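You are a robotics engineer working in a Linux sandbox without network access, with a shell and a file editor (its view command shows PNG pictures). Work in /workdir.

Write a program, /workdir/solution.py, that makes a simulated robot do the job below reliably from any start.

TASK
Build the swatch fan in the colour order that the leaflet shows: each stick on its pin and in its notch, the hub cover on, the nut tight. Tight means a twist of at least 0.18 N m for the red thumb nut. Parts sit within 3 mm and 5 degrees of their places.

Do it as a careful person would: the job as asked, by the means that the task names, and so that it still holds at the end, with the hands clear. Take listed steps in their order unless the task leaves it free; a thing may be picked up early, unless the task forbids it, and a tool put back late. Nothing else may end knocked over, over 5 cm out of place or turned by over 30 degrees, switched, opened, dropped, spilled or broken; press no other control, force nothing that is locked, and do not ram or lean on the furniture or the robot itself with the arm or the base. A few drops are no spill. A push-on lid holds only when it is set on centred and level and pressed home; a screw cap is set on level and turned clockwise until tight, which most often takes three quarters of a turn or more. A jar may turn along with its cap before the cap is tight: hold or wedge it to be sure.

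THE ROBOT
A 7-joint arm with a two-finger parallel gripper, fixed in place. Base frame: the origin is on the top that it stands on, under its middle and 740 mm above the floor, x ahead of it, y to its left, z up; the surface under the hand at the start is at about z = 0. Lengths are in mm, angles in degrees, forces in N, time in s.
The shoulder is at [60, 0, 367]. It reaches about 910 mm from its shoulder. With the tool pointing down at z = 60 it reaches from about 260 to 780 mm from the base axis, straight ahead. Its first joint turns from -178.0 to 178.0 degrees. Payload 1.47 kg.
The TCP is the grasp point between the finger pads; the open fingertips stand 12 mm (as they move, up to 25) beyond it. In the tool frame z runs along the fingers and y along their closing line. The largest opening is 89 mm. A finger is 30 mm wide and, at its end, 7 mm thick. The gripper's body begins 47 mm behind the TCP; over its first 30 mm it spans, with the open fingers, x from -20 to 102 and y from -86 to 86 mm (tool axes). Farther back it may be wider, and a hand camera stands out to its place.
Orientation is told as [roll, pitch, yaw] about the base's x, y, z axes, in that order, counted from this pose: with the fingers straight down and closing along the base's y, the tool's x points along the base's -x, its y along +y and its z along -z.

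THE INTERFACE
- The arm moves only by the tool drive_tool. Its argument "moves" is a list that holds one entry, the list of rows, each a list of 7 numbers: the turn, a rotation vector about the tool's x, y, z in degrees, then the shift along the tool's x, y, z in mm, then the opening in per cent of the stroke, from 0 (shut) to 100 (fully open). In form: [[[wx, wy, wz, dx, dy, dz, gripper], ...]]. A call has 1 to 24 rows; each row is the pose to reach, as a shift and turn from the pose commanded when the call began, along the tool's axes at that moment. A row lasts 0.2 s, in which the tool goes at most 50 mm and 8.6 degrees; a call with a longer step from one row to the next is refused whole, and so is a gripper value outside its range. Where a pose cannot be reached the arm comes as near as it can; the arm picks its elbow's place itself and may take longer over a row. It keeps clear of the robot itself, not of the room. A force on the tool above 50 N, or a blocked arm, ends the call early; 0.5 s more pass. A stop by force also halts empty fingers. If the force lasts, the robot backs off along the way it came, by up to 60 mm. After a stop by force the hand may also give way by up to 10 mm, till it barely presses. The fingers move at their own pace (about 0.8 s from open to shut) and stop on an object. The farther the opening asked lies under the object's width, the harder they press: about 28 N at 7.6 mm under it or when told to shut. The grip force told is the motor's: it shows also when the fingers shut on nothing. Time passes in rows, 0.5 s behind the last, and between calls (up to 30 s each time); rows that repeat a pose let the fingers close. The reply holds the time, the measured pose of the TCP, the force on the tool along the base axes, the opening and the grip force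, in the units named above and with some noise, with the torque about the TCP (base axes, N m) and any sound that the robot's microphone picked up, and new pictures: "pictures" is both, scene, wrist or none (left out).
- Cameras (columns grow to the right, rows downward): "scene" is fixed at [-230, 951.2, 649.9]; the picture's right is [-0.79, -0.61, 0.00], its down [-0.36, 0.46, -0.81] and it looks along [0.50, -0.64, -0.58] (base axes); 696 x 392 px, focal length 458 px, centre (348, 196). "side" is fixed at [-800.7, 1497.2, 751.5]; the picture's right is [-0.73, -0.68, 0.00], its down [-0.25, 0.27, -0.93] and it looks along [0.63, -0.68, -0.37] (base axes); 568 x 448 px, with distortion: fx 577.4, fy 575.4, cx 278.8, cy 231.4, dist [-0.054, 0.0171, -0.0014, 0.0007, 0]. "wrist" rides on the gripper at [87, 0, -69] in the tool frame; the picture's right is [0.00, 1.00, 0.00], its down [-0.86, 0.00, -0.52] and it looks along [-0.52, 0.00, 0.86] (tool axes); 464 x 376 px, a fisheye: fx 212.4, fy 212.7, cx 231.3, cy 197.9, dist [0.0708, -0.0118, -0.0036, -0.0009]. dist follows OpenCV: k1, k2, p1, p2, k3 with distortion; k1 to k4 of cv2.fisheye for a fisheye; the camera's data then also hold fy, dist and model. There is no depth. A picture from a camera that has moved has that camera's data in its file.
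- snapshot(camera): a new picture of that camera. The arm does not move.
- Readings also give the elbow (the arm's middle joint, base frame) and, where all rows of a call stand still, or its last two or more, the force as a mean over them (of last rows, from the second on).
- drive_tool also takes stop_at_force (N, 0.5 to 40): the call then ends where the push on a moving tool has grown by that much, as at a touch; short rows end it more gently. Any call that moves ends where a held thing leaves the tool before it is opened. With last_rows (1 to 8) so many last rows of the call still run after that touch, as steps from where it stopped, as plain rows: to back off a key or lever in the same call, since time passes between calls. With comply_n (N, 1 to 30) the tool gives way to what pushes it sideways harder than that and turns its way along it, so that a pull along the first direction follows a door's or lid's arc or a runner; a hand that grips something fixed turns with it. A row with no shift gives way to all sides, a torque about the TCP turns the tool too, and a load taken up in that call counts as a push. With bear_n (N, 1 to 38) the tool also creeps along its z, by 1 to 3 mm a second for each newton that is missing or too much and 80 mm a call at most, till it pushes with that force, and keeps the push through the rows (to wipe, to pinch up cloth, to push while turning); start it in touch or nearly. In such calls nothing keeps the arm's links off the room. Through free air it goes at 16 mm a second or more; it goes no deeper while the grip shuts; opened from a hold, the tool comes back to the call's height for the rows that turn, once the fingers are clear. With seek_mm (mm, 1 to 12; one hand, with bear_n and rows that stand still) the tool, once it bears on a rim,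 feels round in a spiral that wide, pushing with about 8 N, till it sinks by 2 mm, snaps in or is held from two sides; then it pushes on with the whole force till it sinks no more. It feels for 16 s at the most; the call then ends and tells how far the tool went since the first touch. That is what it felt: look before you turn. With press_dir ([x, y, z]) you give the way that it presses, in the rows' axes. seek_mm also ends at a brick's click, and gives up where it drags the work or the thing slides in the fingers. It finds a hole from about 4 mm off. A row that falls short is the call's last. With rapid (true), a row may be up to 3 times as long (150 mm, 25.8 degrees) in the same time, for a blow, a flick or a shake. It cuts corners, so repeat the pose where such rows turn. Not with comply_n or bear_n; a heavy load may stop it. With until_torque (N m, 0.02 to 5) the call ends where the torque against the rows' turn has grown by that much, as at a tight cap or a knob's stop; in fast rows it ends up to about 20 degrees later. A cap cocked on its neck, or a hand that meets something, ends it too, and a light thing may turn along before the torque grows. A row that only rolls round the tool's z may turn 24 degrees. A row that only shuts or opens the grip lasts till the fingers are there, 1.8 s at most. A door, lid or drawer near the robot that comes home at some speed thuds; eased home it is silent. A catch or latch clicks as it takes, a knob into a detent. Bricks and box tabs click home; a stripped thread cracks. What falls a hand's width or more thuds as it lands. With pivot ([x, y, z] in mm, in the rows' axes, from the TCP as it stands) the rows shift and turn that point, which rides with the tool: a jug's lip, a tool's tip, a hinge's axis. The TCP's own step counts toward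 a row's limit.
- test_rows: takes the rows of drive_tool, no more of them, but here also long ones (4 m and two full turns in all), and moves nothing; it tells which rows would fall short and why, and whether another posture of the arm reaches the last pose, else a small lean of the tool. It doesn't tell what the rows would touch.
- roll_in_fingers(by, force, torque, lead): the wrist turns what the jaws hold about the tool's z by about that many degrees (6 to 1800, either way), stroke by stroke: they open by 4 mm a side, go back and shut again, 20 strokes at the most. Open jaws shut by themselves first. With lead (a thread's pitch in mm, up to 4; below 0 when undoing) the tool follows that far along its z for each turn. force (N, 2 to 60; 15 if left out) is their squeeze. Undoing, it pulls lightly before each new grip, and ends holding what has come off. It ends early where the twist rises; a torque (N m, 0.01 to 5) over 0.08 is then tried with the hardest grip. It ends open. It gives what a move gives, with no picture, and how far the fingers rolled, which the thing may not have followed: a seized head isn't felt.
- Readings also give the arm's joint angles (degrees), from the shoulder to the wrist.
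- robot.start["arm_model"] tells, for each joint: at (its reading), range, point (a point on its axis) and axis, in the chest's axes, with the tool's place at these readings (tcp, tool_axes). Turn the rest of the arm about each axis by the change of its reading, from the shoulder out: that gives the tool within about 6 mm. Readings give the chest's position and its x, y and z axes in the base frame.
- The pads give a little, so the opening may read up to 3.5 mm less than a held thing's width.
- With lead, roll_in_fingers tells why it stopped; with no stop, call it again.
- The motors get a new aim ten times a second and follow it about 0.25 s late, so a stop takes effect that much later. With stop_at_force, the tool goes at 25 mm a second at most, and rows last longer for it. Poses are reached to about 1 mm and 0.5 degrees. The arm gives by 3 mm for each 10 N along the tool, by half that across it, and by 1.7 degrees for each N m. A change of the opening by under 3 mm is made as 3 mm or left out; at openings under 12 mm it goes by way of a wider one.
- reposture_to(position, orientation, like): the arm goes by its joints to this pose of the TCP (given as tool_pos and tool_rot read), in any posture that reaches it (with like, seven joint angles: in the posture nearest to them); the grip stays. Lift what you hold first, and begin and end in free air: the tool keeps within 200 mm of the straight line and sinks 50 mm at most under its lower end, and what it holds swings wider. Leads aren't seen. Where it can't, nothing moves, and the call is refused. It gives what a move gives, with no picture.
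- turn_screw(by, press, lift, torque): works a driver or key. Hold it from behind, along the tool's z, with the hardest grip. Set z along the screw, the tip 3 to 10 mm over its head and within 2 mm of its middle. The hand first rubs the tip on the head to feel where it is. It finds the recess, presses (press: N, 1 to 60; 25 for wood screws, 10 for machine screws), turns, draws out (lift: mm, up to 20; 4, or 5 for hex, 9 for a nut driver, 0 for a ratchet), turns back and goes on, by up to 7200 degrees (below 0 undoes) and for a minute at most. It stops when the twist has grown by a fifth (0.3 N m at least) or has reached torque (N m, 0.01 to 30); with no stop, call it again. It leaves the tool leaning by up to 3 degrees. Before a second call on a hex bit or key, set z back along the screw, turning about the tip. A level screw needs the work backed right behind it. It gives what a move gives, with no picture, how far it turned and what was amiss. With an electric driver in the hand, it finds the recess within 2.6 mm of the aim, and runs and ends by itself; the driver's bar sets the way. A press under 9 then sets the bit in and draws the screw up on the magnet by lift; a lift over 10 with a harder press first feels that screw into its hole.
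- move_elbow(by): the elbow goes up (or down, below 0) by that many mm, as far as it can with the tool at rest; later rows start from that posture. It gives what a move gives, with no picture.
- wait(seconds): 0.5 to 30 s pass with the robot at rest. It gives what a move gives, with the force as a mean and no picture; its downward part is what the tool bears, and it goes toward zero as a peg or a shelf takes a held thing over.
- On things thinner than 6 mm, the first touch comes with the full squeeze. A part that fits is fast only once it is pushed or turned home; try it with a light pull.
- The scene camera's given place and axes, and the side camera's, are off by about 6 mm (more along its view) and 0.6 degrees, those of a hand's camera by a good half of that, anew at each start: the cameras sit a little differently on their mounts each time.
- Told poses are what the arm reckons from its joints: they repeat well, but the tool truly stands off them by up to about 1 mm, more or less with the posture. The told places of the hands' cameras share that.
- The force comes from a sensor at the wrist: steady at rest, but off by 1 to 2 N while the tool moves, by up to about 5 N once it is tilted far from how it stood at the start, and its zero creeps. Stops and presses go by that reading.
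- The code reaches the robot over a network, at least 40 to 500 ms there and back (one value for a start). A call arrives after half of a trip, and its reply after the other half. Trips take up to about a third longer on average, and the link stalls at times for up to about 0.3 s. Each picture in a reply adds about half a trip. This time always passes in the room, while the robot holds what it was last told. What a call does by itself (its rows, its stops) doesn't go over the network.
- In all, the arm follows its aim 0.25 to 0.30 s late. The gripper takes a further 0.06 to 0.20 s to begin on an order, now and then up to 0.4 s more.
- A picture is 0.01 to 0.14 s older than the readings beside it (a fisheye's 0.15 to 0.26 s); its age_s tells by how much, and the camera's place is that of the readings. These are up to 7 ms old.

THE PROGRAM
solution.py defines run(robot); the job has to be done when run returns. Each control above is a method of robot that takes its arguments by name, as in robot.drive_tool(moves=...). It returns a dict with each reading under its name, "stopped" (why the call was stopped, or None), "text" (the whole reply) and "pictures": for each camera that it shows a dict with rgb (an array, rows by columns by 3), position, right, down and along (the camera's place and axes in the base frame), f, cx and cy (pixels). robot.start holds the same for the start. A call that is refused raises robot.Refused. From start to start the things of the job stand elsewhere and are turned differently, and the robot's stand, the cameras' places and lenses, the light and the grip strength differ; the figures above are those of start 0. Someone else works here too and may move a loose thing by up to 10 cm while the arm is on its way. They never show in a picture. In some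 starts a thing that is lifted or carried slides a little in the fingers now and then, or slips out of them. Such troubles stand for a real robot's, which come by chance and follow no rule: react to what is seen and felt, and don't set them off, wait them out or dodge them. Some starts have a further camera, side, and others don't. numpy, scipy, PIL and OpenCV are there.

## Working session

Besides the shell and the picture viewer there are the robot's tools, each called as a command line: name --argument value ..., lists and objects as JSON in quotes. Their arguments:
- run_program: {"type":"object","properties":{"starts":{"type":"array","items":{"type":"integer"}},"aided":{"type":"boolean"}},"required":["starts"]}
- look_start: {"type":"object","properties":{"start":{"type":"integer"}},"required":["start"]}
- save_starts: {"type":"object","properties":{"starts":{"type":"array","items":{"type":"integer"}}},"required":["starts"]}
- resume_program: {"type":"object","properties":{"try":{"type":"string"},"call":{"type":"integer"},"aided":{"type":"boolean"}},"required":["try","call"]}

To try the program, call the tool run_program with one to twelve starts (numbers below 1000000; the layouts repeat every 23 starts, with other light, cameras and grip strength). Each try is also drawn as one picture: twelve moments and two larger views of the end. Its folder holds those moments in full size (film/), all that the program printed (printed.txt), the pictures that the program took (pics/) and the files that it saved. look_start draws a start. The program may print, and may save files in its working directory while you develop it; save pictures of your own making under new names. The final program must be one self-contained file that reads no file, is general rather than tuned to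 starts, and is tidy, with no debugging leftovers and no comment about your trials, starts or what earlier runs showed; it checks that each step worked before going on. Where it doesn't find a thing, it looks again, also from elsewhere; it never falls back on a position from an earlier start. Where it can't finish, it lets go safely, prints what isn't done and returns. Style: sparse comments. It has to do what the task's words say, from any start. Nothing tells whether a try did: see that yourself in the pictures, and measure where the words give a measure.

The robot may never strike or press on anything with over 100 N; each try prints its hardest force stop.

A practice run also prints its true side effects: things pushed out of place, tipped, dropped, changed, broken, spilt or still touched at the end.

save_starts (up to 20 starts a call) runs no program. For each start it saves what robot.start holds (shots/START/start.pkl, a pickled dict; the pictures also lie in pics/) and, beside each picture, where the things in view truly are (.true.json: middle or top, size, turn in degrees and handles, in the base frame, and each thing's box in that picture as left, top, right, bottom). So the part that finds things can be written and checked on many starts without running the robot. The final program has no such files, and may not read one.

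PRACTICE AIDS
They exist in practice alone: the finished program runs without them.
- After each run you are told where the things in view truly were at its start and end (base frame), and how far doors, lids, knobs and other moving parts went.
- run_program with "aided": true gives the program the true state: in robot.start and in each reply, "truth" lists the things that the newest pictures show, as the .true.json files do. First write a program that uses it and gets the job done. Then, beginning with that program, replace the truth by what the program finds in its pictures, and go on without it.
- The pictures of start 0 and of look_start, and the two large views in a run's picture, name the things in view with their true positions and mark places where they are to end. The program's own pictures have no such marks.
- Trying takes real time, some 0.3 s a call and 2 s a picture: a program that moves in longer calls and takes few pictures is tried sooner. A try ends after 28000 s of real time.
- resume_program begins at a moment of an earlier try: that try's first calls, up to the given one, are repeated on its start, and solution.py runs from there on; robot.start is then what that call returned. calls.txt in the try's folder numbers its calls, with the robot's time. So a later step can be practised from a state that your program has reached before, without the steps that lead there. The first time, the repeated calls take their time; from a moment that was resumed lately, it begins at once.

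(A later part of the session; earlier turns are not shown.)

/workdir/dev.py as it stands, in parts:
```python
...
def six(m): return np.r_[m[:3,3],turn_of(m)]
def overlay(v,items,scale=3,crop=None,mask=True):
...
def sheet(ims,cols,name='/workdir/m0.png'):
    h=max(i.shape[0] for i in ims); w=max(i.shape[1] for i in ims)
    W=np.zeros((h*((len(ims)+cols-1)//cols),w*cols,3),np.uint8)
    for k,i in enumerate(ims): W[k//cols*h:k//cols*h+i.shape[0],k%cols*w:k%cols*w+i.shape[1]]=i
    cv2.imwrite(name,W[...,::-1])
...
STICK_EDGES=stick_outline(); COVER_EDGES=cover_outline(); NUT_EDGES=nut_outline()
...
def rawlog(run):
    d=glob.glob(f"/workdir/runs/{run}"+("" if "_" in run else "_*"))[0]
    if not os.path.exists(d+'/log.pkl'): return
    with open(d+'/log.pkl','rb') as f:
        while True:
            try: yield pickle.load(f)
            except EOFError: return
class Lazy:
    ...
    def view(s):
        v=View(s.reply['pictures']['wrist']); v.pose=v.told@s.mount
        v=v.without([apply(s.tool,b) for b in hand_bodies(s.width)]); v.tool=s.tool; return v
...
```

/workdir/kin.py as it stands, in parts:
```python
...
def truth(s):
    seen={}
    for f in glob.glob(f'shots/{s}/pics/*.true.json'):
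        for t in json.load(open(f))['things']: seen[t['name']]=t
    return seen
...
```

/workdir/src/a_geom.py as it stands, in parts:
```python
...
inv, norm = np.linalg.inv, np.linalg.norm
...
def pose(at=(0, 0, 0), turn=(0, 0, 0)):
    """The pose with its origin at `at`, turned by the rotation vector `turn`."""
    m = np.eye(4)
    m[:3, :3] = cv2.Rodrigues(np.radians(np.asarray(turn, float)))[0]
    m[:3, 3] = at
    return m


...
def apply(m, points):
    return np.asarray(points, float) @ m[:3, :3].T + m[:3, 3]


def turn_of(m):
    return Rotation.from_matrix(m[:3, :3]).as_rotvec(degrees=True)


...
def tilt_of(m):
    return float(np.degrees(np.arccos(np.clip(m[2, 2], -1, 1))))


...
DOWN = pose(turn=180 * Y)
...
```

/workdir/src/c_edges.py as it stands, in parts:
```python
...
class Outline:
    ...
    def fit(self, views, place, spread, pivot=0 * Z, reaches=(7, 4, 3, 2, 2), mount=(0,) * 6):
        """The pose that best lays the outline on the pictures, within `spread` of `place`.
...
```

```bash
cd /workdir && ls && cat t14.py t13.py t11.py resume.py x1.py kin.py && ls runs | tr '\n' ' '
```

```text
ba0.pkl
ba0.py
ba15.pkl
col.pkl
dev.py
exp1.py
held.pkl
kin.py
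leaf.npy
leaf0.py
lib0.py
lib1.py
m0.png
m1.png
mk.sh
mont.py
pics
pre.pkl
quick.py
reach_tab.py
resume.py
runs
shots
show_truth.py
solution.py
src
start0
t1.py
t10.py
t11.py
t12.py
t13.py
t14.py
t15.py
t2.py
t3.py
t4.py
t5.py
t6.py
t7.py
t8.py
t9.py
t_coarse.py
t_fit.py
t_ik.py
tab.py
tail.py
vis.py
x1.py
x2.py
from dev import *
R=pickle.load(open('col.pkl','rb'))
med=lambda a:np.median(tone(a),0)
def dark(a,q):
    t=tone(a); return np.median(t[np.argsort(t[:,2])[:max(3,int(len(t)*q))]],0)
def feats(r,q):
    n,near,far=r['rgb']
    return dark(n,q)-np.r_[r['white'][:2],med(near)[2]]
ims=[]
names=list(COLOURS); y=np.array([names.index(r['c']) for r in R])
known = tone(list(COLOURS.values())) - tone(WHITE)
for q in (1,0.5,0.25):
    F=np.array([feats(r,q) for r in R])
    P=np.array([np.median(F[y==k],0) for k in range(10)])
    if q==0.5: print(np.c_[P,known])
    for nm,K in (('old',known),('data',P)):
      for wl,gains,gl in ((0.7,(0.6,0.7,0.85,1,1.15,1.3),0),(0.4,(0.6,0.7,0.85,1,1.15,1.3),0),(0.7,(0.55,0.7,0.85,1,1.15,1.3),1),(0.5,(0.6,0.7,0.85,1,1.15,1.3),0.5),(0.7,(0.7,0.85,1,1.15,1.3),1)):
        G=np.min([norm((K[None]*[g,g,min(1,g)**gl]-F[:,None])*[1,1,wl],axis=2) for g in gains],0)
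        own=G[np.arange(len(y)),y]; G2=G.copy(); G2[np.arange(len(y)),y]=9; oth=G2.min(1)
        print(q,nm,wl,gl,'wrong',(oth<own).sum(),'wrong by>0.015',(oth<own-0.015).sum(),'margin<0.02',(oth-own<0.02).sum(),'own99 %.3f'%np.percentile(own,99),dict(collections.Counter((names[a],names[b]) for a,b in zip(y[oth<own],G.argmin(1)[oth<own]))))
for ax in (1,2):
  for k in (1,0.5,0.25):
    im=np.full((500,500,3),255,np.uint8)
    for r in R:
        f=feats(r,k); yy=f[1] if ax==1 else f[2]*1.6+0.2
        cv2.circle(im,(int(220+f[0]*500),int(250-yy*600)),2,COLOURS[r['c']],-1)
    cv2.rectangle(im,(0,0),(499,499),(0,0,0)); ims.append(im)
sheet(ims,3)
from dev import *
rows=[]
near=box(range(62,82,3),(-3,0,3),(4,)); far=box(range(6,42,5),(-3,0,3),(4,))
for d in sorted(glob.glob('runs/02[0123]_start*')):
    run=d[5:]; n=0
    for i,e in enumerate(rawlog(run)):
        l=Lazy(e)
        if l.tag not in('look_from','pick','confirm','look_at') or i>110 or i<12: continue
        v=None
        for c in COLOURS:
            t=l.truth.get(c+' swatch stick')
            if not t or t['tilt']>0 or t['centre'][2] not in (17,25): continue
            pl=lifted(tp(l.truth,c+' swatch stick'),t['centre'][2]-3)
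            v=v or l.view()
            dist=norm((pl-v.pose)[:3,3])
            if dist>370: continue
            uv=[v.project(apply(pl,p)) for p in (nail_points(),near,far)]
            if any(v.shows(u).mean()<0.7 for u in uv): continue
            f=STICK_EDGES.fit([v],pl,(1,1,1,.5,.5,1),np.array([43.,0,2]),reaches=(3,2))
            if f.share<0.68: continue
            uv=[v.project(apply(f.place,p)) for p in (nail_points(),near,far)]
            b=cv2.GaussianBlur(v.rgb,(0,0),0.7)
            rows.append(dict(run=run,i=i,c=c,z=t['centre'][2],dist=dist,white=v.white,rgb=[pick(b,u)[v.shows(u)] for u in uv],old=colour_of(v,f.place),tag=l.tag))
    print(run,len(rows),flush=True)
pickle.dump(rows,open('col.pkl','wb'))
from dev import *
import sys,re
rows=[]
for d in sorted(glob.glob('runs/02[012]_start*')):
    if not os.path.exists(d+'/log.pkl'): continue
    run=d[5:]; L=lazy(run); tr=open(d+'/trace.txt').read().split('\n'); low=None
    for i,l in enumerate(tr):
        m=re.match(r'\s*([\d.]+) c\d+ p(\d+) lower (\S+)',l)
        if m: low=float(m[3])
        m=re.match(r'\s*([\d.]+) c\d+ p(\d+) sits (\w+) stick (\w+)',l)
        if not m or 'fit sits' not in tr[i-1]: continue
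        v=L[int(m[2])]
        if v.tag!='confirm': continue
        t=v.truth.get(m[3]+' swatch stick'); f=re.search(r'fit sits (\S+) (\[.*\])',tr[i-1])
        rows.append((run,m[1],m[3],low,t['centre'][2],t['tilt'],float(f[1]),eval(f[2]),m[4]))
good=np.array([r[7] for r in rows if r[5]==0]); print(len(good),good.mean(0),good.std(0),good.min(0),good.max(0))
for r in rows:
    if r[5]>0 or abs(r[7][2])>1.1 or abs(r[7][4])>1 or r[3]>1.3: print(*r)
def _restore(robot,path):
    st=_pk.load(open(path,'rb'))
    robot.start['arm_model']=st['start']['arm_model']
    robot.start['pictures']={k:robot.snapshot(camera=k)['pictures'][k] for k in ('scene',)}
    j=Job(robot); by={p.name:p for p in j.parts}
    j.stand,j.trays,j.held=st['stand'],st['trays'],st['held']
    if 'places' in st:
        for p,m in zip(j.parts,st['places']): p.place=m
        for i,s in st['seats'].items(): j.parts[i].seat=s; j.seated.append(j.parts[i])
    else:
        j.parts=[by[n] for n,*_ in st['parts']]; j.seated=[by[n] for n in st['seated']]
        for n,a,b,c in st['parts']: by[n].place,by[n].home,by[n].seat=a,b,c
    j.arm.mount,j.arm.leaflet,j.arm.opening=st['mount'],st['leaflet'],st['opening']
    j.survey=lambda:None
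    return j
def _tr(j,name):
    for t in j.arm.reply.get('truth') or []:
        if name in t['name']: return t['centre'],t.get('yaw'),t.get('tilt')
def _put(self, stick):
    k=self.parts.index(stick); arm=self.arm
    self.bring_over(stick, stick.seat, 12)
    off=(1.7 if k<8 else 0)*heading(k*80.0)
    place=self.stand@stick.seat@pose(off)
    goal=place@inv(self.held)
    res=lambda: np.round(apply(inv(self.stand@stick.seat),(arm.tool@self.held)[:3,3]),2).tolist()
    arm.go(lifted(goal,8)); r0=res()
    arm.move(lifted(goal,-3),pace=1.6,stop_at_force=3); r1=res(); t0=arm.reply['t']
    down=(-arm.tool[2,:3]).tolist()
    if k%2==0:
        arm.drive([np.zeros(6)]*2,bear_n=4,seek_mm=2.5,press_dir=down)
    else:
        pts=np.vstack([ring(0.9,0,8),ring(1.8,0,14),[(0,0,0)]*2])@arm.tool[:3,:3]
        arm.drive([np.r_[0,0,0,p] for p in pts],bear_n=3,press_dir=down)
    _say('EXP',k,'seek' if k%2==0 else 'wiggle',np.round(off,1).tolist(),r0,r1,res(),'dt %.1f'%(arm.reply['t']-t0),arm.reply['contact_force'],np.round(arm.joints).tolist(),arm.reply['stopped'])
Job.put_stick=_put
def _confirm(self,part):
    v=self.look(); self.find_in(v,part); self.sits(part,v)
    _say('EXP truth',[(t['centre'],t['yaw'],t['tilt']) for t in self.arm.reply['truth'] if t['name'] in (part.colour+' swatch stick','swatch stand')]); 
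    if part is self.parts[9]: raise SystemExit
    return True
Job.confirm=_confirm
_run2=run
def run(robot):
    try: _run2(robot)
    except SystemExit: pass
import numpy as np, pickle, json, glob
from scipy.spatial.transform import Rotation as Rot
R0=np.diag([-1.,1,-1])
def rot(rpy): return Rot.from_euler('xyz',rpy,degrees=True).as_matrix()@R0
class Kin:
    def __init__(s,start):
        m=start['arm_model']; s.at=np.array(m['at']); s.lim=np.array(m['range']); 
        C=np.array(start['chest axes']).T; o=np.array(start['chest position'])
        s.pt=np.array(m['point'])@C.T+o; s.ax=np.array(m['axis'])@C.T; s.ax/=np.linalg.norm(s.ax,axis=1)[:,None]
        s.tcp=C@np.array(m['tcp'])+o; s.Rt=C@np.array(m['tool_axes']).T
    def fk(s,q):
        R=np.eye(3); t=np.zeros(3); pts=[]; axs=[]
        for i in range(7):
            pts.append(R@s.pt[i]+t); axs.append(R@s.ax[i])
            Q=Rot.from_rotvec(s.ax[i]*np.radians(q[i]-s.at[i])).as_matrix()
            t=t+R@(s.pt[i]-Q@s.pt[i]); R=R@Q
        return R@s.tcp+t,R@s.Rt,np.array(pts),np.array(axs)
def truth(s):
    seen={}
    for f in glob.glob(f'shots/{s}/pics/*.true.json'):
        for t in json.load(open(f))['things']: seen[t['name']]=t
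    return seen
def start(s): return pickle.load(open(f'shots/{s}/start.pkl','rb'))
003_start3 004_start0 005_start10 006_start0 007_start0 008_start15 009_start21 010_start16 011_start16 012_start16 013_start16 014_start16 015_start16 016_start16 017_start16 018_start16 019_start16 020_start0 020_start2 021_start1 021_start10 021_start11 021_start13 021_start3 021_start4 021_start5 021_start7 022_start11 022_start12 022_start14 022_start15 022_start17 022_start18 022_start19 022_start20 022_start22 022_start6 022_start8 022_start9 023_start15 023_start8 
```

```bash
cd /workdir && grep -E '!!|STOP|False|=====' runs/022_start20/trace.txt | cut -c1-230 | head -50; grep -l "left the tool" runs/*/trace.txt
cat > t16.py <<'E'
from dev import *
for d in sorted(glob.glob('runs/02[0-9]_start*')):
    run=d[5:]; last={}
    for i,e in enumerate(rawlog(run)):
        l=Lazy(e)
        for n,t in l.truth.items():
            c=np.array(t['centre'])
            if n in last and norm(c-last[n][0])>8 and ('stand' in n or 'tray' in n or 'leaflet' in n or (c[2]==last[n][0][2] and c[2]<20)):
                print(run,n,'t',last[n][1],'->',l.reply['t'],last[n][0],c,last[n][2],t['yaw'])
            last[n]=(c,l.reply['t'],t['yaw'])
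E
python t16.py
```

```text
  77.5 c28 p12 survey ===== survey
 104.6 c42 p16 !! install Trouble the red stick would not go down [205.7, 446.3, 45.5, 1.2, -1.5, 79.4] [81.3, 32.5, -7.8, 128.4, 14.3, 18.1, 161.8] []
 122.3 c55 p19 install ===== red stick
 155.9 c74 p24 install ===== orange stick
 183.9 c93 p29 install ===== yellow stick
 210.7 c112 p34 install ===== green stick
 240.0 c132 p39 install ===== teal stick
 269.5 c151 p44 install ===== blue stick
 298.6 c171 p49 install ===== purple stick
 326.1 c190 p54 install ===== pink stick
 353.3 c207 p60 !! lower Trouble the hand was held up on its way [231.2, 277.0, 54.1, 0.3, 0.5, -64.3] [53.9, 16.7, 3.1, 157.1, -3.7, 6.0, -55.1] [[208.7, 321.1, 21.7, 95.7, 152.3, -0.3]]
 367.3 c218 p63 sits brown stick False
 369.4 c220 p64 sits brown stick False
 372.6 c222 p65 sits brown stick False
 377.4 c224 p66 sits brown stick False
 377.4 c224 p66 !! install Trouble the brown stick is not in its seat [214.3, 268.6, 79.0, 0.0, -0.1, -134.3] [59.5, 8.7, 0.5, 161.0, -1.1, 10.3, 15.3] []
 410.1 c246 p72 install ===== brown stick
 432.2 c260 p76 !! install Trouble the black stick would not go down [201.2, 275.3, 45.7, -0.8, -0.7, -82.7] [63.9, 17.6, -1.2, 158.9, -1.8, 4.5, -32.7] []
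 443.6 c268 p78 !! install Trouble the black stick would not go down [201.1, 275.4, 45.6, -0.8, -0.6, -82.6] [61.5, 17.6, 0.3, 158.8, -5.4, 4.5, -30.2] []
 460.1 c281 p81 install ===== black stick
 494.2 c303 p87 install ===== hub cover
 496.1 c305 p88 sits teal stick False
 496.1 c305 p88 sits blue stick False
 531.0 c315 p93 !! pick Trouble the thumb nut is out of reach [339.0, 155.8, 91.9, 0.1, -0.1, -115.8] [24.7, 6.5, 4.0, 159.5, -2.4, 13.9, -33.2] []
 536.1 c318 p94 sits teal stick False
 536.1 c318 p94 sits blue stick False
 542.1 c320 p95 sits teal stick False
 640.7 c368 p111 !! install Trouble the stand is not to be seen [188.9, 361.0, 287.3, 0.1, 0.1, 124.7] [70.1, -13.7, 0.2, 138.2, 0.2, 55.6, 125.5] []
 668.4 c385 p116 install ===== teal stick
 715.6 c411 p124 install ===== blue stick
 753.6 c435 p131 install ===== hub cover
 755.5 c437 p132 sits teal stick False
 755.5 c437 p132 sits blue stick False
 761.7 c439 p133 sits teal stick False
 779.5 c445 p136 sits blue stick False
 838.3 c473 p143 !! pick Trouble the fingers missed the teal stick [276.6, 373.0, 44.5, -0.2, -0.0, 16.4] [56.7, 28.7, 2.5, 135.2, -5.0, 16.3, -132.7] []
 889.7 c502 p151 install ===== teal stick
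 899.7 c509 p153 !! pick Trouble the fingers missed the blue stick [275.4, 345.2, 50.2, -0.0, -0.0, -1.0] [55.4, 25.1, 2.0, 140.7, -3.7, 14.2, -118.1] []
 932.8 c529 p158 !! install Trouble the blue stick would not go down [274.3, 346.7, 47.4, -0.4, 0.2, -10.0] [56.2, 25.8, 1.6, 140.1, -2.9, 14.6, -109.5] []
 949.9 c542 p161 install ===== blue stick
 987.7 c566 p168 install ===== hub cover
 989.6 c568 p169 sits teal stick False
 989.6 c568 p169 sits blue stick False
1035.2 c584 p175 note STOP stopped in row 3: the held thing left the tool F=[0.1, -0.3, -0.4] M=[0.07, 0.02, 0.0] 
1038.2 c586 p176 !! install Trouble the thumb nut has left the fingers [189.9, 361.2, 107.9, -0.2, -0.3, -109.6] [68.2, 11.4, 1.9, 146.7, -1.2, 22.2, 0.7] []
1043.1 c589 p177 sits teal stick False
1043.1 c589 p177 sits blue stick False
1049.2 c591 p178 sits teal stick False
1125.8 c625 p188 !! pick Trouble the fingers missed the teal stick [276.9, 373.2, 44.2, 0.4, 0.2, 16.6] [56.0, 28.7, 3.0, 135.5, -4.1, 15.7, -133.9] []
1208.6 c647 p197 !! inspect Trouble the stand was not found [-129.7, -329.3, 320.1, 0.2, 0.2, -94.9] [-117.4, -16.5, -2.3, 135.1, -0.8, 61.7, 155.6] []
runs/022_start20/trace.txtTraceback (most recent call last):
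  File "/workdir/t16.py", line 10, in <module>
    last[n]=(c,l.reply['t'],t['yaw'])
                            ~^^^^^^^
KeyError: 'yaw'
```

```bash
cd /workdir && sed -i "s/t\['yaw'\]/t.get('yaw')/g" t16.py && python t16.py; awk '$1>490 && $1<645' runs/022_start20/trace.txt | cut -c1-200 | head -90
```

```text
022_start11 red thumb nut t 626.2 -> 629.7 [  70. -205.   11.] [ 115. -264.   11.] 168.0 168.0
 490.7 c300 p86 grip 40.0 -> 40.3 G=0.1 F=[0.6, -0.1, 0.3]
 493.1 c302 p87 spot_stand [189.7, 360.9, -0.2, -0.1, -0.0, -91.2] 0.95
 493.1 c302 p87 fit sits 0.77 [-0.3, -0.6, 0.3, 0.2, 0.0, 0.0]
 493.1 c302 p87 sits hub cover True
 494.2 c303 p87 install ===== hub cover
 495.1 c304 p87 travel [170.0, 361.0, 138.0] lean 0 [69, 5, 4, 148, 0, 27, 74]
 496.1 c305 p88 spot_stand [190.0, 361.2, -0.2, 0.0, -0.0, -91.2] 0.97
 496.1 c305 p88 fit sits 0.98 [0.2, 0.1, -0.0, -0.0, -0.0, -0.0]
 496.1 c305 p88 sits red stick True
 496.1 c305 p88 fit sits 1.00 [0.2, 0.5, -0.1, -0.0, 0.0, 0.3]
 496.1 c305 p88 sits orange stick True
 496.1 c305 p88 fit sits 1.00 [-0.1, 0.6, -0.1, -0.0, 0.0, 0.3]
 496.1 c305 p88 sits yellow stick True
 496.1 c305 p88 fit sits 1.00 [-0.5, 0.3, -0.1, -0.0, 0.0, 0.1]
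 496.1 c305 p88 sits green stick True
 496.1 c305 p88 fit sits 0.50 [-0.0, 0.5, 0.0, -0.0, -0.0, 0.1]
 496.1 c305 p88 sits teal stick False
 496.1 c305 p88 fit sits 0.50 [0.0, 0.5, -0.0, -0.0, 0.0, 0.0]
 496.1 c305 p88 sits blue stick False
 496.1 c305 p88 fit sits 1.00 [0.1, 0.3, -0.0, 0.0, 0.0, 0.1]
 496.1 c305 p88 sits purple stick True
 496.1 c305 p88 fit sits 0.97 [-0.0, 0.3, -0.3, 0.1, 0.1, 0.0]
 496.1 c305 p88 sits pink stick True
 496.1 c305 p88 fit sits 1.00 [0.2, 0.4, -0.0, -0.0, -0.0, 0.1]
 496.1 c305 p88 sits brown stick True
 496.1 c305 p88 fit sits 1.00 [0.1, 0.2, 0.1, -0.0, -0.0, -0.1]
 496.1 c305 p88 sits black stick True
 496.1 c305 p88 fit sits 0.82 [-0.1, -0.5, 0.3, 0.1, -0.0, -0.0]
 496.1 c305 p88 sits hub cover True
 501.3 c306 p88 travel [296.0, 376.0, 79.0] lean 0 [58, 24, 0, 134, 0, 22, -130]
 502.3 c307 p89 spot_stand None 0.09
 509.1 c308 p89 travel [280.0, 393.0, 79.0] lean 0 [61, 25, -1, 132, 0, 23, 163]
 510.1 c309 p90 spot_stand [190.1, 361.3, -0.2, -0.0, 0.1, -91.2] 0.92
 510.1 c309 p90 fit sits 1.00 [0.2, 0.4, 0.3, 0.1, -0.1, 0.2]
 510.1 c309 p90 sits teal stick True
 516.5 c310 p90 travel [296.0, 342.0, 78.0] lean 0 [54, 21, 2, 140, -1, 20, -113]
 517.5 c311 p91 spot_stand None 0.16
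 524.1 c312 p91 travel [286.0, 363.0, 78.0] lean 0 [59, 22, -1, 137, 1, 20, 164]
 525.1 c313 p92 spot_stand [189.9, 360.7, 0.1, -0.1, 0.0, -91.2] 0.93
 525.1 c313 p92 fit sits 1.00 [-0.4, 0.3, 0.3, 0.1, -0.1, 0.3]
 525.1 c313 p92 sits blue stick True
 525.1 c313 p92 inspect 11 seated
 530.0 c314 p92 travel [339.0, 156.0, 92.0] lean 0 [25, 6, 4, 160, -2, 14, -33]
 531.0 c315 p93 spot thumb nut [365.5, 208.2, 4.0, -0.5, 0.0, 0.0]
 531.0 c315 p93 !! pick Trouble the thumb nut is out of reach [339.0, 155.8, 91.9, 0.1, -0.1, -115.8] [24.7, 6.5, 4.0, 159.5, -2.4, 13.9, -33.2] []
 535.1 c317 p93 travel [170.0, 362.0, 138.0] lean 0 [64, 5, 9, 148, -2, 27, 76]
 536.1 c318 p94 spot_stand [189.7, 361.2, -0.3, 0.0, -0.0, -91.2] 0.97
 536.1 c318 p94 fit sits 1.00 [0.1, 0.1, -0.0, -0.0, -0.0, -0.1]
 536.1 c318 p94 sits red stick True
 536.1 c318 p94 fit sits 1.00 [0.1, 0.6, -0.1, -0.0, 0.0, 0.2]
 536.1 c318 p94 sits orange stick True
 536.1 c318 p94 fit sits 1.00 [-0.1, 0.6, 0.0, -0.0, 0.0, 0.2]
 536.1 c318 p94 sits yellow stick True
 536.1 c318 p94 fit sits 1.00 [-0.2, 0.3, -0.1, -0.0, 0.0, 0.0]
 536.1 c318 p94 sits green stick True
 536.1 c318 p94 fit sits 0.50 [-0.0, 0.5, 0.0, -0.0, -0.0, 0.1]
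 536.1 c318 p94 sits teal stick False
 536.1 c318 p94 fit sits 0.50 [0.0, 0.5, -0.0, -0.0, -0.0, -0.0]
 536.1 c318 p94 sits blue stick False
 536.1 c318 p94 fit sits 1.00 [0.1, 0.3, -0.1, 0.0, 0.0, 0.1]
 536.1 c318 p94 sits purple stick True
 536.1 c318 p94 fit sits 1.00 [0.1, 0.3, -0.2, 0.0, 0.1, 0.0]
 536.1 c318 p94 sits pink stick True
 536.1 c318 p94 fit sits 1.00 [0.2, 0.4, -0.1, 0.0, -0.0, 0.0]
 536.1 c318 p94 sits brown stick True
 536.1 c318 p94 fit sits 1.00 [0.0, 0.2, 0.1, -0.0, -0.0, -0.1]
 536.1 c318 p94 sits black stick True
 536.1 c318 p94 fit sits 0.79 [-0.1, -0.5, 0.2, 0.0, -0.1, -0.0]
 536.1 c318 p94 sits hub cover True
 541.1 c319 p94 travel [296.0, 376.0, 79.0] lean 0 [59, 24, -1, 134, 1, 22, -131]
 542.1 c320 p95 spot_stand [188.8, 361.0, -0.4, 0.0, 0.0, 25.9] 0.37
 542.1 c320 p95 sits teal stick False
 547.2 c321 p95 travel [120.0, 427.0, 78.0] lean 0 [82, 23, 0, 136, 0, 21, 67]
 548.2 c322 p96 spot_stand None 0.25
 553.7 c323 p96 travel [151.0, 448.0, 79.0] lean 0 [74, 26, 4, 131, -4, 24, -153]
 554.7 c324 p97 spot_stand None 0.07
 561.8 c325 p97 travel [158.0, 463.0, 79.0] lean 0 [78, 28, 0, 127, 0, 25, 152]
 563.0 c326 p98 spot_stand None 0.14
 565.5 c327 p98 travel [144.0, 445.0, 79.0] lean 0 [79, 25, 1, 132, -1, 23, 83]
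 566.5 c328 p99 spot_stand None 0.28
 572.0 c329 p99 travel [180.0, 456.0, 78.0] lean 0 [72, 27, 3, 128, -3, 25, -139]
 573.0 c330 p100 spot_stand None 0.33
 573.0 c330 p100 inspect 9 seated
 573.0 c330 p100 recover done
 577.0 c331 p100 travel [170.0, 307.0, 101.0] lean 0 [71, 5, -1, 158, 0, 16, 0]
 578.0 c332 p101 spot hub cover [189.9, 361.5, 26.1, -0.2, 0.3, 0.0]
 579.0 c333 p101 travel [170.0, 308.0, 101.0] lean 0 [71, 5, -1, 158, 0, 16, 0]
 580.0 c334 p102 spot hub cover [190.0, 361.5, 26.1, -0.3, 0.2, 0.0]
 582.5 c336 p103 fit pick 0.87 [0.0, 0.0, 0.1, -0.0, -0.1, -0.0]
 586.8 c338 p103 grip 0 -> 26.7 G=22.0 F=[0.6, 0.2, 0.3]
```

```bash
cd /workdir && awk '($1>822 && $1<840)||($1>889 && $1<935)' runs/022_start20/trace.txt | grep -v 'sits' | cut -c1-200 | head -60; grep -h -B1 -A3 "fingers missed\|fingers met" runs/02[12]*/trace.txt | grep "grip 0\|!!\|SHORT" | cut -c1-170
```

```text
 822.8 c466 p141 put_back done
 829.2 c467 p141 travel [326.0, 403.0, 92.0] lean 0 [54, 27, 3, 126, -3, 28, -139]
 830.2 c468 p142 spot teal stick [233.7, 366.9, 22.8, 0.1, 0.5, 8.0]
 833.0 c470 p143 fit pick 1.00 [-0.1, 0.1, -0.9, 0.1, -0.7, 0.1]
 836.0 c471 p143 move SHORT [-0.4, 0.4, -1.4, -0.1, -0.0, 0.0] [56.0, 29.0, 3.0, 135.0, -5.0, 16.0, -134.0]
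 838.3 c473 p143 grip 0 -> 15.2 G=21.8 F=[-0.4, 0.3, -0.1]
 838.3 c473 p143 !! pick Trouble the fingers missed the teal stick [276.6, 373.0, 44.5, -0.2, -0.0, 16.4] [56.7, 28.7, 2.5, 135.2, -5.0, 16.3, -132.7] []
 839.5 c474 p143 grip 17.0 -> 16.7 G=0.1 F=[0.1, -0.2, -0.2]
 889.7 c502 p151 install ===== teal stick
 890.7 c503 p151 travel [333.0, 359.0, 92.0] lean 0 [51, 23, 2, 133, -1, 25, -126]
 891.6 c504 p152 spot blue stick [233.3, 353.1, 22.0, 0.2, 0.0, -10.3]
 894.5 c506 p153 fit pick 1.00 [-0.1, 0.2, -0.3, 0.2, -0.3, 0.0]
 897.0 c507 p153 move SHORT [0.2, -0.1, -6.5, -0.0, -0.0, -0.1] [55.0, 26.0, 2.0, 141.0, -4.0, 14.0, -118.0]
 899.7 c509 p153 grip 0 -> 0.0 G=15.9 F=[0.3, -1.4, 3.0]
 899.7 c509 p153 !! pick Trouble the fingers missed the blue stick [275.4, 345.2, 50.2, -0.0, -0.0, -1.0] [55.4, 25.1, 2.0, 140.7, -3.7, 14.2, -118.1] []
 901.1 c510 p153 grip 17.0 -> 16.7 G=0.1 F=[0.3, -0.1, -0.1]
 908.1 c513 p153 travel [170.0, 361.0, 138.0] lean 0 [76, 5, -3, 148, 0, 27, 74]
 909.1 c514 p154 spot_stand [189.7, 361.5, -0.5, 0.1, -0.1, -91.0] 0.91
 909.1 c514 p154 inspect 9 seated
 909.1 c514 p154 recover done
 914.0 c515 p154 travel [332.0, 335.0, 92.0] lean 0 [49, 20, 2, 137, -1, 23, -118]
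 915.0 c516 p155 spot blue stick [233.1, 353.3, 20.1, -0.0, -1.1, -9.6]
 917.5 c518 p156 fit pick 0.96 [0.4, 0.2, 1.7, 0.5, 0.9, -0.0]
 920.5 c519 p156 move SHORT [-0.1, -0.1, -1.4, 0.0, 0.1, -0.2] [55.0, 27.0, 2.0, 140.0, -4.0, 13.0, -109.0]
 922.9 c521 p156 grip 0 -> 10.8 G=22.0 F=[0.2, -0.5, 0.0]
 925.3 c523 p156 pick blue stick held [-42.9, -0.3, -22.0, 0.2, 0.1, 0.4]
 926.4 c524 p156 travel [189.0, 361.0, 108.0] lean 0 [67, 11, 3, 147, -2, 22, -98]
 927.4 c525 p157 fit size_up 0.90 [0.4, 0.5, 0.6, 0.0, 0.0, -0.2]
 927.4 c525 p157 spot_stand [189.1, 361.7, 0.8, 0.1, -0.1, -91.2] 0.81
 930.2 c527 p158 fit size_up 0.97 [0.5, 0.1, -1.0, -0.0, -0.3, -0.0]
 930.2 c527 p158 spot_stand [190.2, 361.3, -0.6, -0.1, -0.1, -91.0] 0.88
 932.8 c529 p158 lower 3.7 F=[0.3, -0.2, 0.1]
 932.8 c529 p158 !! install Trouble the blue stick would not go down [274.3, 346.7, 47.4, -0.4, 0.2, -10.0] [56.2, 25.8, 1.6, 140.1, -2.9, 14.6, -109.5] []
 524.9 c274 p78 grip 0 -> 14.7 G=28.2 F=[-1.8, 0.0, 0.1]
 524.9 c274 p78 !! pick Trouble the fingers missed the blue stick [167.7, 453.8, 44.1, -0.1, 0.3, 113.2] [77.0, 32.4, -0.3, 127.6, 0.6, 20.3, 143.0] []
 838.3 c473 p143 grip 0 -> 15.2 G=21.8 F=[-0.4, 0.3, -0.1]
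 838.3 c473 p143 !! pick Trouble the fingers missed the teal stick [276.6, 373.0, 44.5, -0.2, -0.0, 16.4] [56.7, 28.7, 2.5, 135.2, -5.0, 16.3, -132.7] []
 899.7 c509 p153 grip 0 -> 0.0 G=15.9 F=[0.3, -1.4, 3.0]
 899.7 c509 p153 !! pick Trouble the fingers missed the blue stick [275.4, 345.2, 50.2, -0.0, -0.0, -1.0] [55.4, 25.1, 2.0, 140.7, -3.7, 14.2, -118.1] []
1125.8 c625 p188 grip 0 -> 15.2 G=22.2 F=[-0.6, 0.8, -0.3]
1125.8 c625 p188 !! pick Trouble the fingers missed the teal stick [276.9, 373.2, 44.2, 0.4, 0.2, 16.6] [56.0, 28.7, 3.0, 135.5, -4.1, 15.7, -133.9] []
1257.4 c679 p205 grip 0 -> 15.2 G=21.9 F=[-0.5, 0.3, -0.4]
1257.4 c679 p205 !! pick Trouble the fingers missed the blue stick [276.6, 346.0, 44.0, -0.2, 0.0, -1.4] [55.4, 26.5, 1.9, 140.0, -4.3, 13.7, -117.3] []
1778.9 c934 p314 grip 0 -> 14.9 G=22.0 F=[-0.9, 2.6, -0.8]
1778.9 c934 p314 !! pick Trouble the fingers missed the teal stick [276.7, 373.4, 44.3, 0.1, -0.2, 16.4] [56.2, 28.7, 2.9, 135.4, -5.2, 15.7, -132.6] []
2904.6 c1402 p521 grip 0 -> 14.3 G=21.8 F=[1.4, -2.3, 2.4]
2904.6 c1402 p521 !! pick Trouble the fingers missed the teal stick [277.0, 373.0, 42.4, -0.4, -0.0, 0.7] [56.9, 29.1, 2.3, 134.9, -4.8, 16.4, -117.2] []
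3199.8 c1472 p542 grip 0 -> 14.3 G=21.7 F=[1.3, 1.0, -0.7]
3199.8 c1472 p542 !! pick Trouble the fingers missed the blue stick [276.3, 345.7, 44.1, 0.1, 0.1, -17.4] [55.8, 26.4, 1.6, 140.4, -2.6, 13.2, -102.8] []
```

```bash
cd /workdir && cat > t17.py <<'E'
from dev import *
for run in ('022_start22','021_start4'):
    for i,e in enumerate(rawlog(run)):
        l=Lazy(e)
        if l.held is not None and l.tag=='size_up':
            h=DOWN@l.held; t=l.truth.get('blue swatch stick')
            if abs(turn_of(h)[0])>3 and t: print(run,i,l.reply['t'],'w',l.width,'held',six(h),'tool tilt %.1f'%tilt_of(l.tool@DOWN),'believed tilt %.1f'%tilt_of(l.tool@l.held),'truth',t['tilt'],t['centre'],apply(l.tool@l.held,(57,0,3)))
E
python t17.py; grep -h "pick .* held" runs/02[0-3]*/trace.txt | awk -F'[][]' '{split($2,a,","); if (a[4]>2.5||a[4]<-2.5||a[5]>2.5||a[5]<-2.5) print $0}' | wc -l;  grep -h "pick .* held" runs/02[0-3]*/trace.txt | wc -l
```

```text
022_start22 21 125.2 w 11.2 held [-42.75  -0.23 -18.23  -7.56   2.2    0.1 ] tool tilt 7.8 believed tilt 1.2 truth 0 [334.0, 734.0, 17.0] [200.66 426.56  91.46]
022_start22 22 127.9 w 11.2 held [-42.96  -0.59 -17.88  -7.52   2.07   0.34] tool tilt 7.9 believed tilt 0.2 truth 0 [334.0, 734.0, 17.0] [229.43 507.68  37.22]
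022_start22 46 278.2 w 11.5 held [-42.95  -0.24 -16.01 -15.56   4.46   0.21] tool tilt 16.1 believed tilt 0.3 truth 2 [217.0, 412.0, 93.0] [218.14 411.14  92.51]
022_start22 47 281.0 w 11.5 held [-43.15  -0.45 -15.78 -15.37   8.62  -0.42] tool tilt 18.0 believed tilt 0.4 truth 5 [296.0, 384.0, 42.0] [297.33 383.54  38.22]
022_start22 48 288.6 w 11.5 held [-43.84  -0.7  -14.16 -14.89  11.52   0.37] tool tilt 19.0 believed tilt 0.3 truth 7 [219.0, 410.0, 94.0] [219.38 410.07  88.87]
022_start22 49 291.5 w 11.5 held [-43.84  -0.7  -14.16 -14.89  11.52   0.37] tool tilt 18.9 believed tilt 0.2 truth 7 [297.0, 383.0, 43.0] [297.6  383.11  38.  ]
022_start22 50 298.7 w 11.5 held [-44.85  -0.48 -13.36 -15.02  11.76   0.6 ] tool tilt 18.9 believed tilt 0.2 truth 7 [218.0, 411.0, 94.0] [217.93 410.89  89.24]
022_start22 51 301.5 w 11.5 held [-44.85  -0.48 -13.36 -15.02  11.76   0.6 ] tool tilt 19.3 believed tilt 0.2 truth 7 [298.0, 383.0, 43.0] [297.22 383.08  38.42]
022_start22 52 308.7 w 11.5 held [-44.2   -0.34 -14.09 -14.87  11.27   1.21] tool tilt 18.5 believed tilt 0.2 truth 6 [218.0, 410.0, 94.0] [218.72 410.87  88.93]
022_start22 53 311.5 w 11.5 held [-42.65  -0.47 -16.9  -14.93  10.43   1.06] tool tilt 18.4 believed tilt 0.2 truth 6 [296.0, 383.0, 45.0] [298.01 383.47  37.93]
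021_start4 15 95.4 w 11.2 held [-42.5    0.55 -18.28  -4.44   1.27  -0.88] tool tilt 4.7 believed tilt 0.1 truth 0 [317.0, 731.0, 17.0] [258.22 339.56  91.68]
021_start4 16 98.1 w 11.2 held [-43.01   0.29 -17.65  -4.01   1.3   -0.21] tool tilt 4.0 believed tilt 0.2 truth 0 [317.0, 731.0, 17.0] [173.28 352.49  36.81]
021_start4 40 271.7 w 11.6 held [-43.19   0.34 -18.12 -13.59   4.26  -0.58] tool tilt 14.4 believed tilt 0.2 truth 0 [270.0, 355.0, 90.0] [270.3  354.52  90.21]
021_start4 41 274.4 w 11.6 held [-43.49  -0.07 -16.79 -13.13   4.77   0.25] tool tilt 14.1 believed tilt 0.2 truth 1 [286.0, 439.0, 36.0] [286.16 438.33  37.17]
021_start4 42 281.6 w 11.6 held [-44.04  -0.18 -16.32 -13.03   4.82   0.39] tool tilt 13.9 believed tilt 0.3 truth 1 [270.0, 355.0, 90.0] [270.21 354.65  91.44]
021_start4 43 284.4 w 11.6 held [-44.95  -0.18 -15.01 -12.85   5.5    0.45] tool tilt 13.9 believed tilt 0.1 truth 2 [287.0, 440.0, 35.0] [286.86 437.64  36.88]
021_start4 44 291.3 w 11.6 held [-44.19  -0.45 -15.73 -12.79   5.01   0.48] tool tilt 13.7 believed tilt 0.1 truth 1 [271.0, 355.0, 90.0] [271.25 353.91  92.01]
021_start4 45 294.0 w 11.6 held [-44.92  -0.3  -14.59 -12.67   5.65   0.46] tool tilt 13.8 believed tilt 0.1 truth 2 [286.0, 440.0, 35.0] [286.22 438.09  36.51]
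64
303
```

```bash
cd /workdir && cat > t18.py <<'E'
from dev import *
L=[Lazy(e) for i,e in enumerate(rawlog('022_start22')) if i in (46,47,49)]
ims=[]
for l in L:
    v=l.view(); was=l.tool@L[0].held; hold=np.array([43.,0,2])
    print(l.truth['blue swatch stick'])
    res=[]
    for pitch in (0,-4,4):
      for roll in (0,-8,8):
        for dy in (0,-1.5,1.5):
          st=was@pose(hold+dy*Y,(roll,pitch,0))@pose(-hold)
          f=STICK_EDGES.fit([v],st,(3.0, 0.7, 2.5, 1.5, 4.0, 0.7),hold)
          res.append((f.share,pitch,roll,dy,f.place))
    print('plain',res[0][0],six(inv(was)@res[0][4]))
    res.sort(key=lambda r:-r[0])
    for r in res[:4]: print('%.2f'%r[0],r[1:4],six(inv(was)@r[4]),'tilt %.1f'%tilt_of(r[4]),apply(r[4],(57,0,3)))
    ims+= [overlay(v,[(STICK_EDGES,p)],3,(apply(was,(55,0,0)),170,260)) for p in (was,res[0][4])]
sheet(ims[:4],4)
E
python t18.py
```

```text
{'name': 'blue swatch stick', 'centre': [217.0, 412.0, 93.0], 'size': [125.0, 18.0, 6.0], 'yaw': -15.0, 'tilt': 2, 'foot_top_z': [89.0, 96.0]}
plain 0.8888888888888888 [ 0.23 -0.27  0.15  0.41 -0.27  0.6 ]
0.94 (0, 8, 0) [ 0.85  0.43 -0.7   7.72 -0.49  0.18] tilt 7.7 [218.98 411.09  92.28]
0.94 (-4, 8, 0) [ 0.95  0.47 -0.84  7.7  -0.6   0.22] tilt 7.7 [219.08 411.13  92.25]
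0.94 (0, 8, -1.5) [ 0.26  0.15  0.16  7.69 -0.19  0.07] tilt 7.7 [218.32 410.89  92.84]
0.94 (0, 8, 1.5) [ 1.43  0.7  -1.52  7.72 -1.04  0.46] tilt 7.8 [219.63 411.42  92.02]
{'name': 'blue swatch stick', 'centre': [296.0, 384.0, 42.0], 'size': [125.0, 18.0, 6.0], 'yaw': -15.0, 'tilt': 5, 'foot_top_z': [34.0, 50.0]}
plain 0.9444444444444444 [ 0.91 -0.44 -0.24  0.25 -0.24  0.66]
0.94 (0, 0, 0) [ 0.91 -0.44 -0.24  0.25 -0.24  0.66] tilt 4.8 [298.17 383.83  42.32]
0.94 (-4, 0, 0) [ 1.   -0.39 -0.38  0.35 -0.27  0.66] tilt 4.8 [298.27 383.85  42.23]
0.94 (0, 0, -1.5) [ 0.15 -0.79  0.88  0.14  0.11  0.58] tilt 4.4 [297.28 383.66  43.04]
0.94 (0, 0, 1.5) [ 1.75 -0.05 -1.48  0.23 -0.7   0.59] tilt 5.2 [299.1  383.91  41.61]
{'name': 'blue swatch stick', 'centre': [297.0, 383.0, 43.0], 'size': [125.0, 18.0, 6.0], 'yaw': -16.0, 'tilt': 7, 'foot_top_z': [33.0, 54.0]}
plain 1.0 [-0.03 -0.31  0.28  0.3  -0.02  0.7 ]
1.00 (0, 0, 0) [-0.03 -0.31  0.28  0.3  -0.02  0.7 ] tilt 6.9 [298.03 383.2   43.71]
1.00 (0, 0, -1.5) [-0.74 -0.63  1.32  0.29  0.35  0.75] tilt 6.6 [297.22 383.16  44.3 ]
1.00 (0, 0, 1.5) [ 0.8   0.08 -0.95  0.29 -0.45  0.62] tilt 7.4 [298.98 383.23  43.02]
1.00 (0, -8, 0) [-0.28 -0.8   0.76 -6.82  0.08  1.16] tilt 10.0 [297.85 383.6   43.97]
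```

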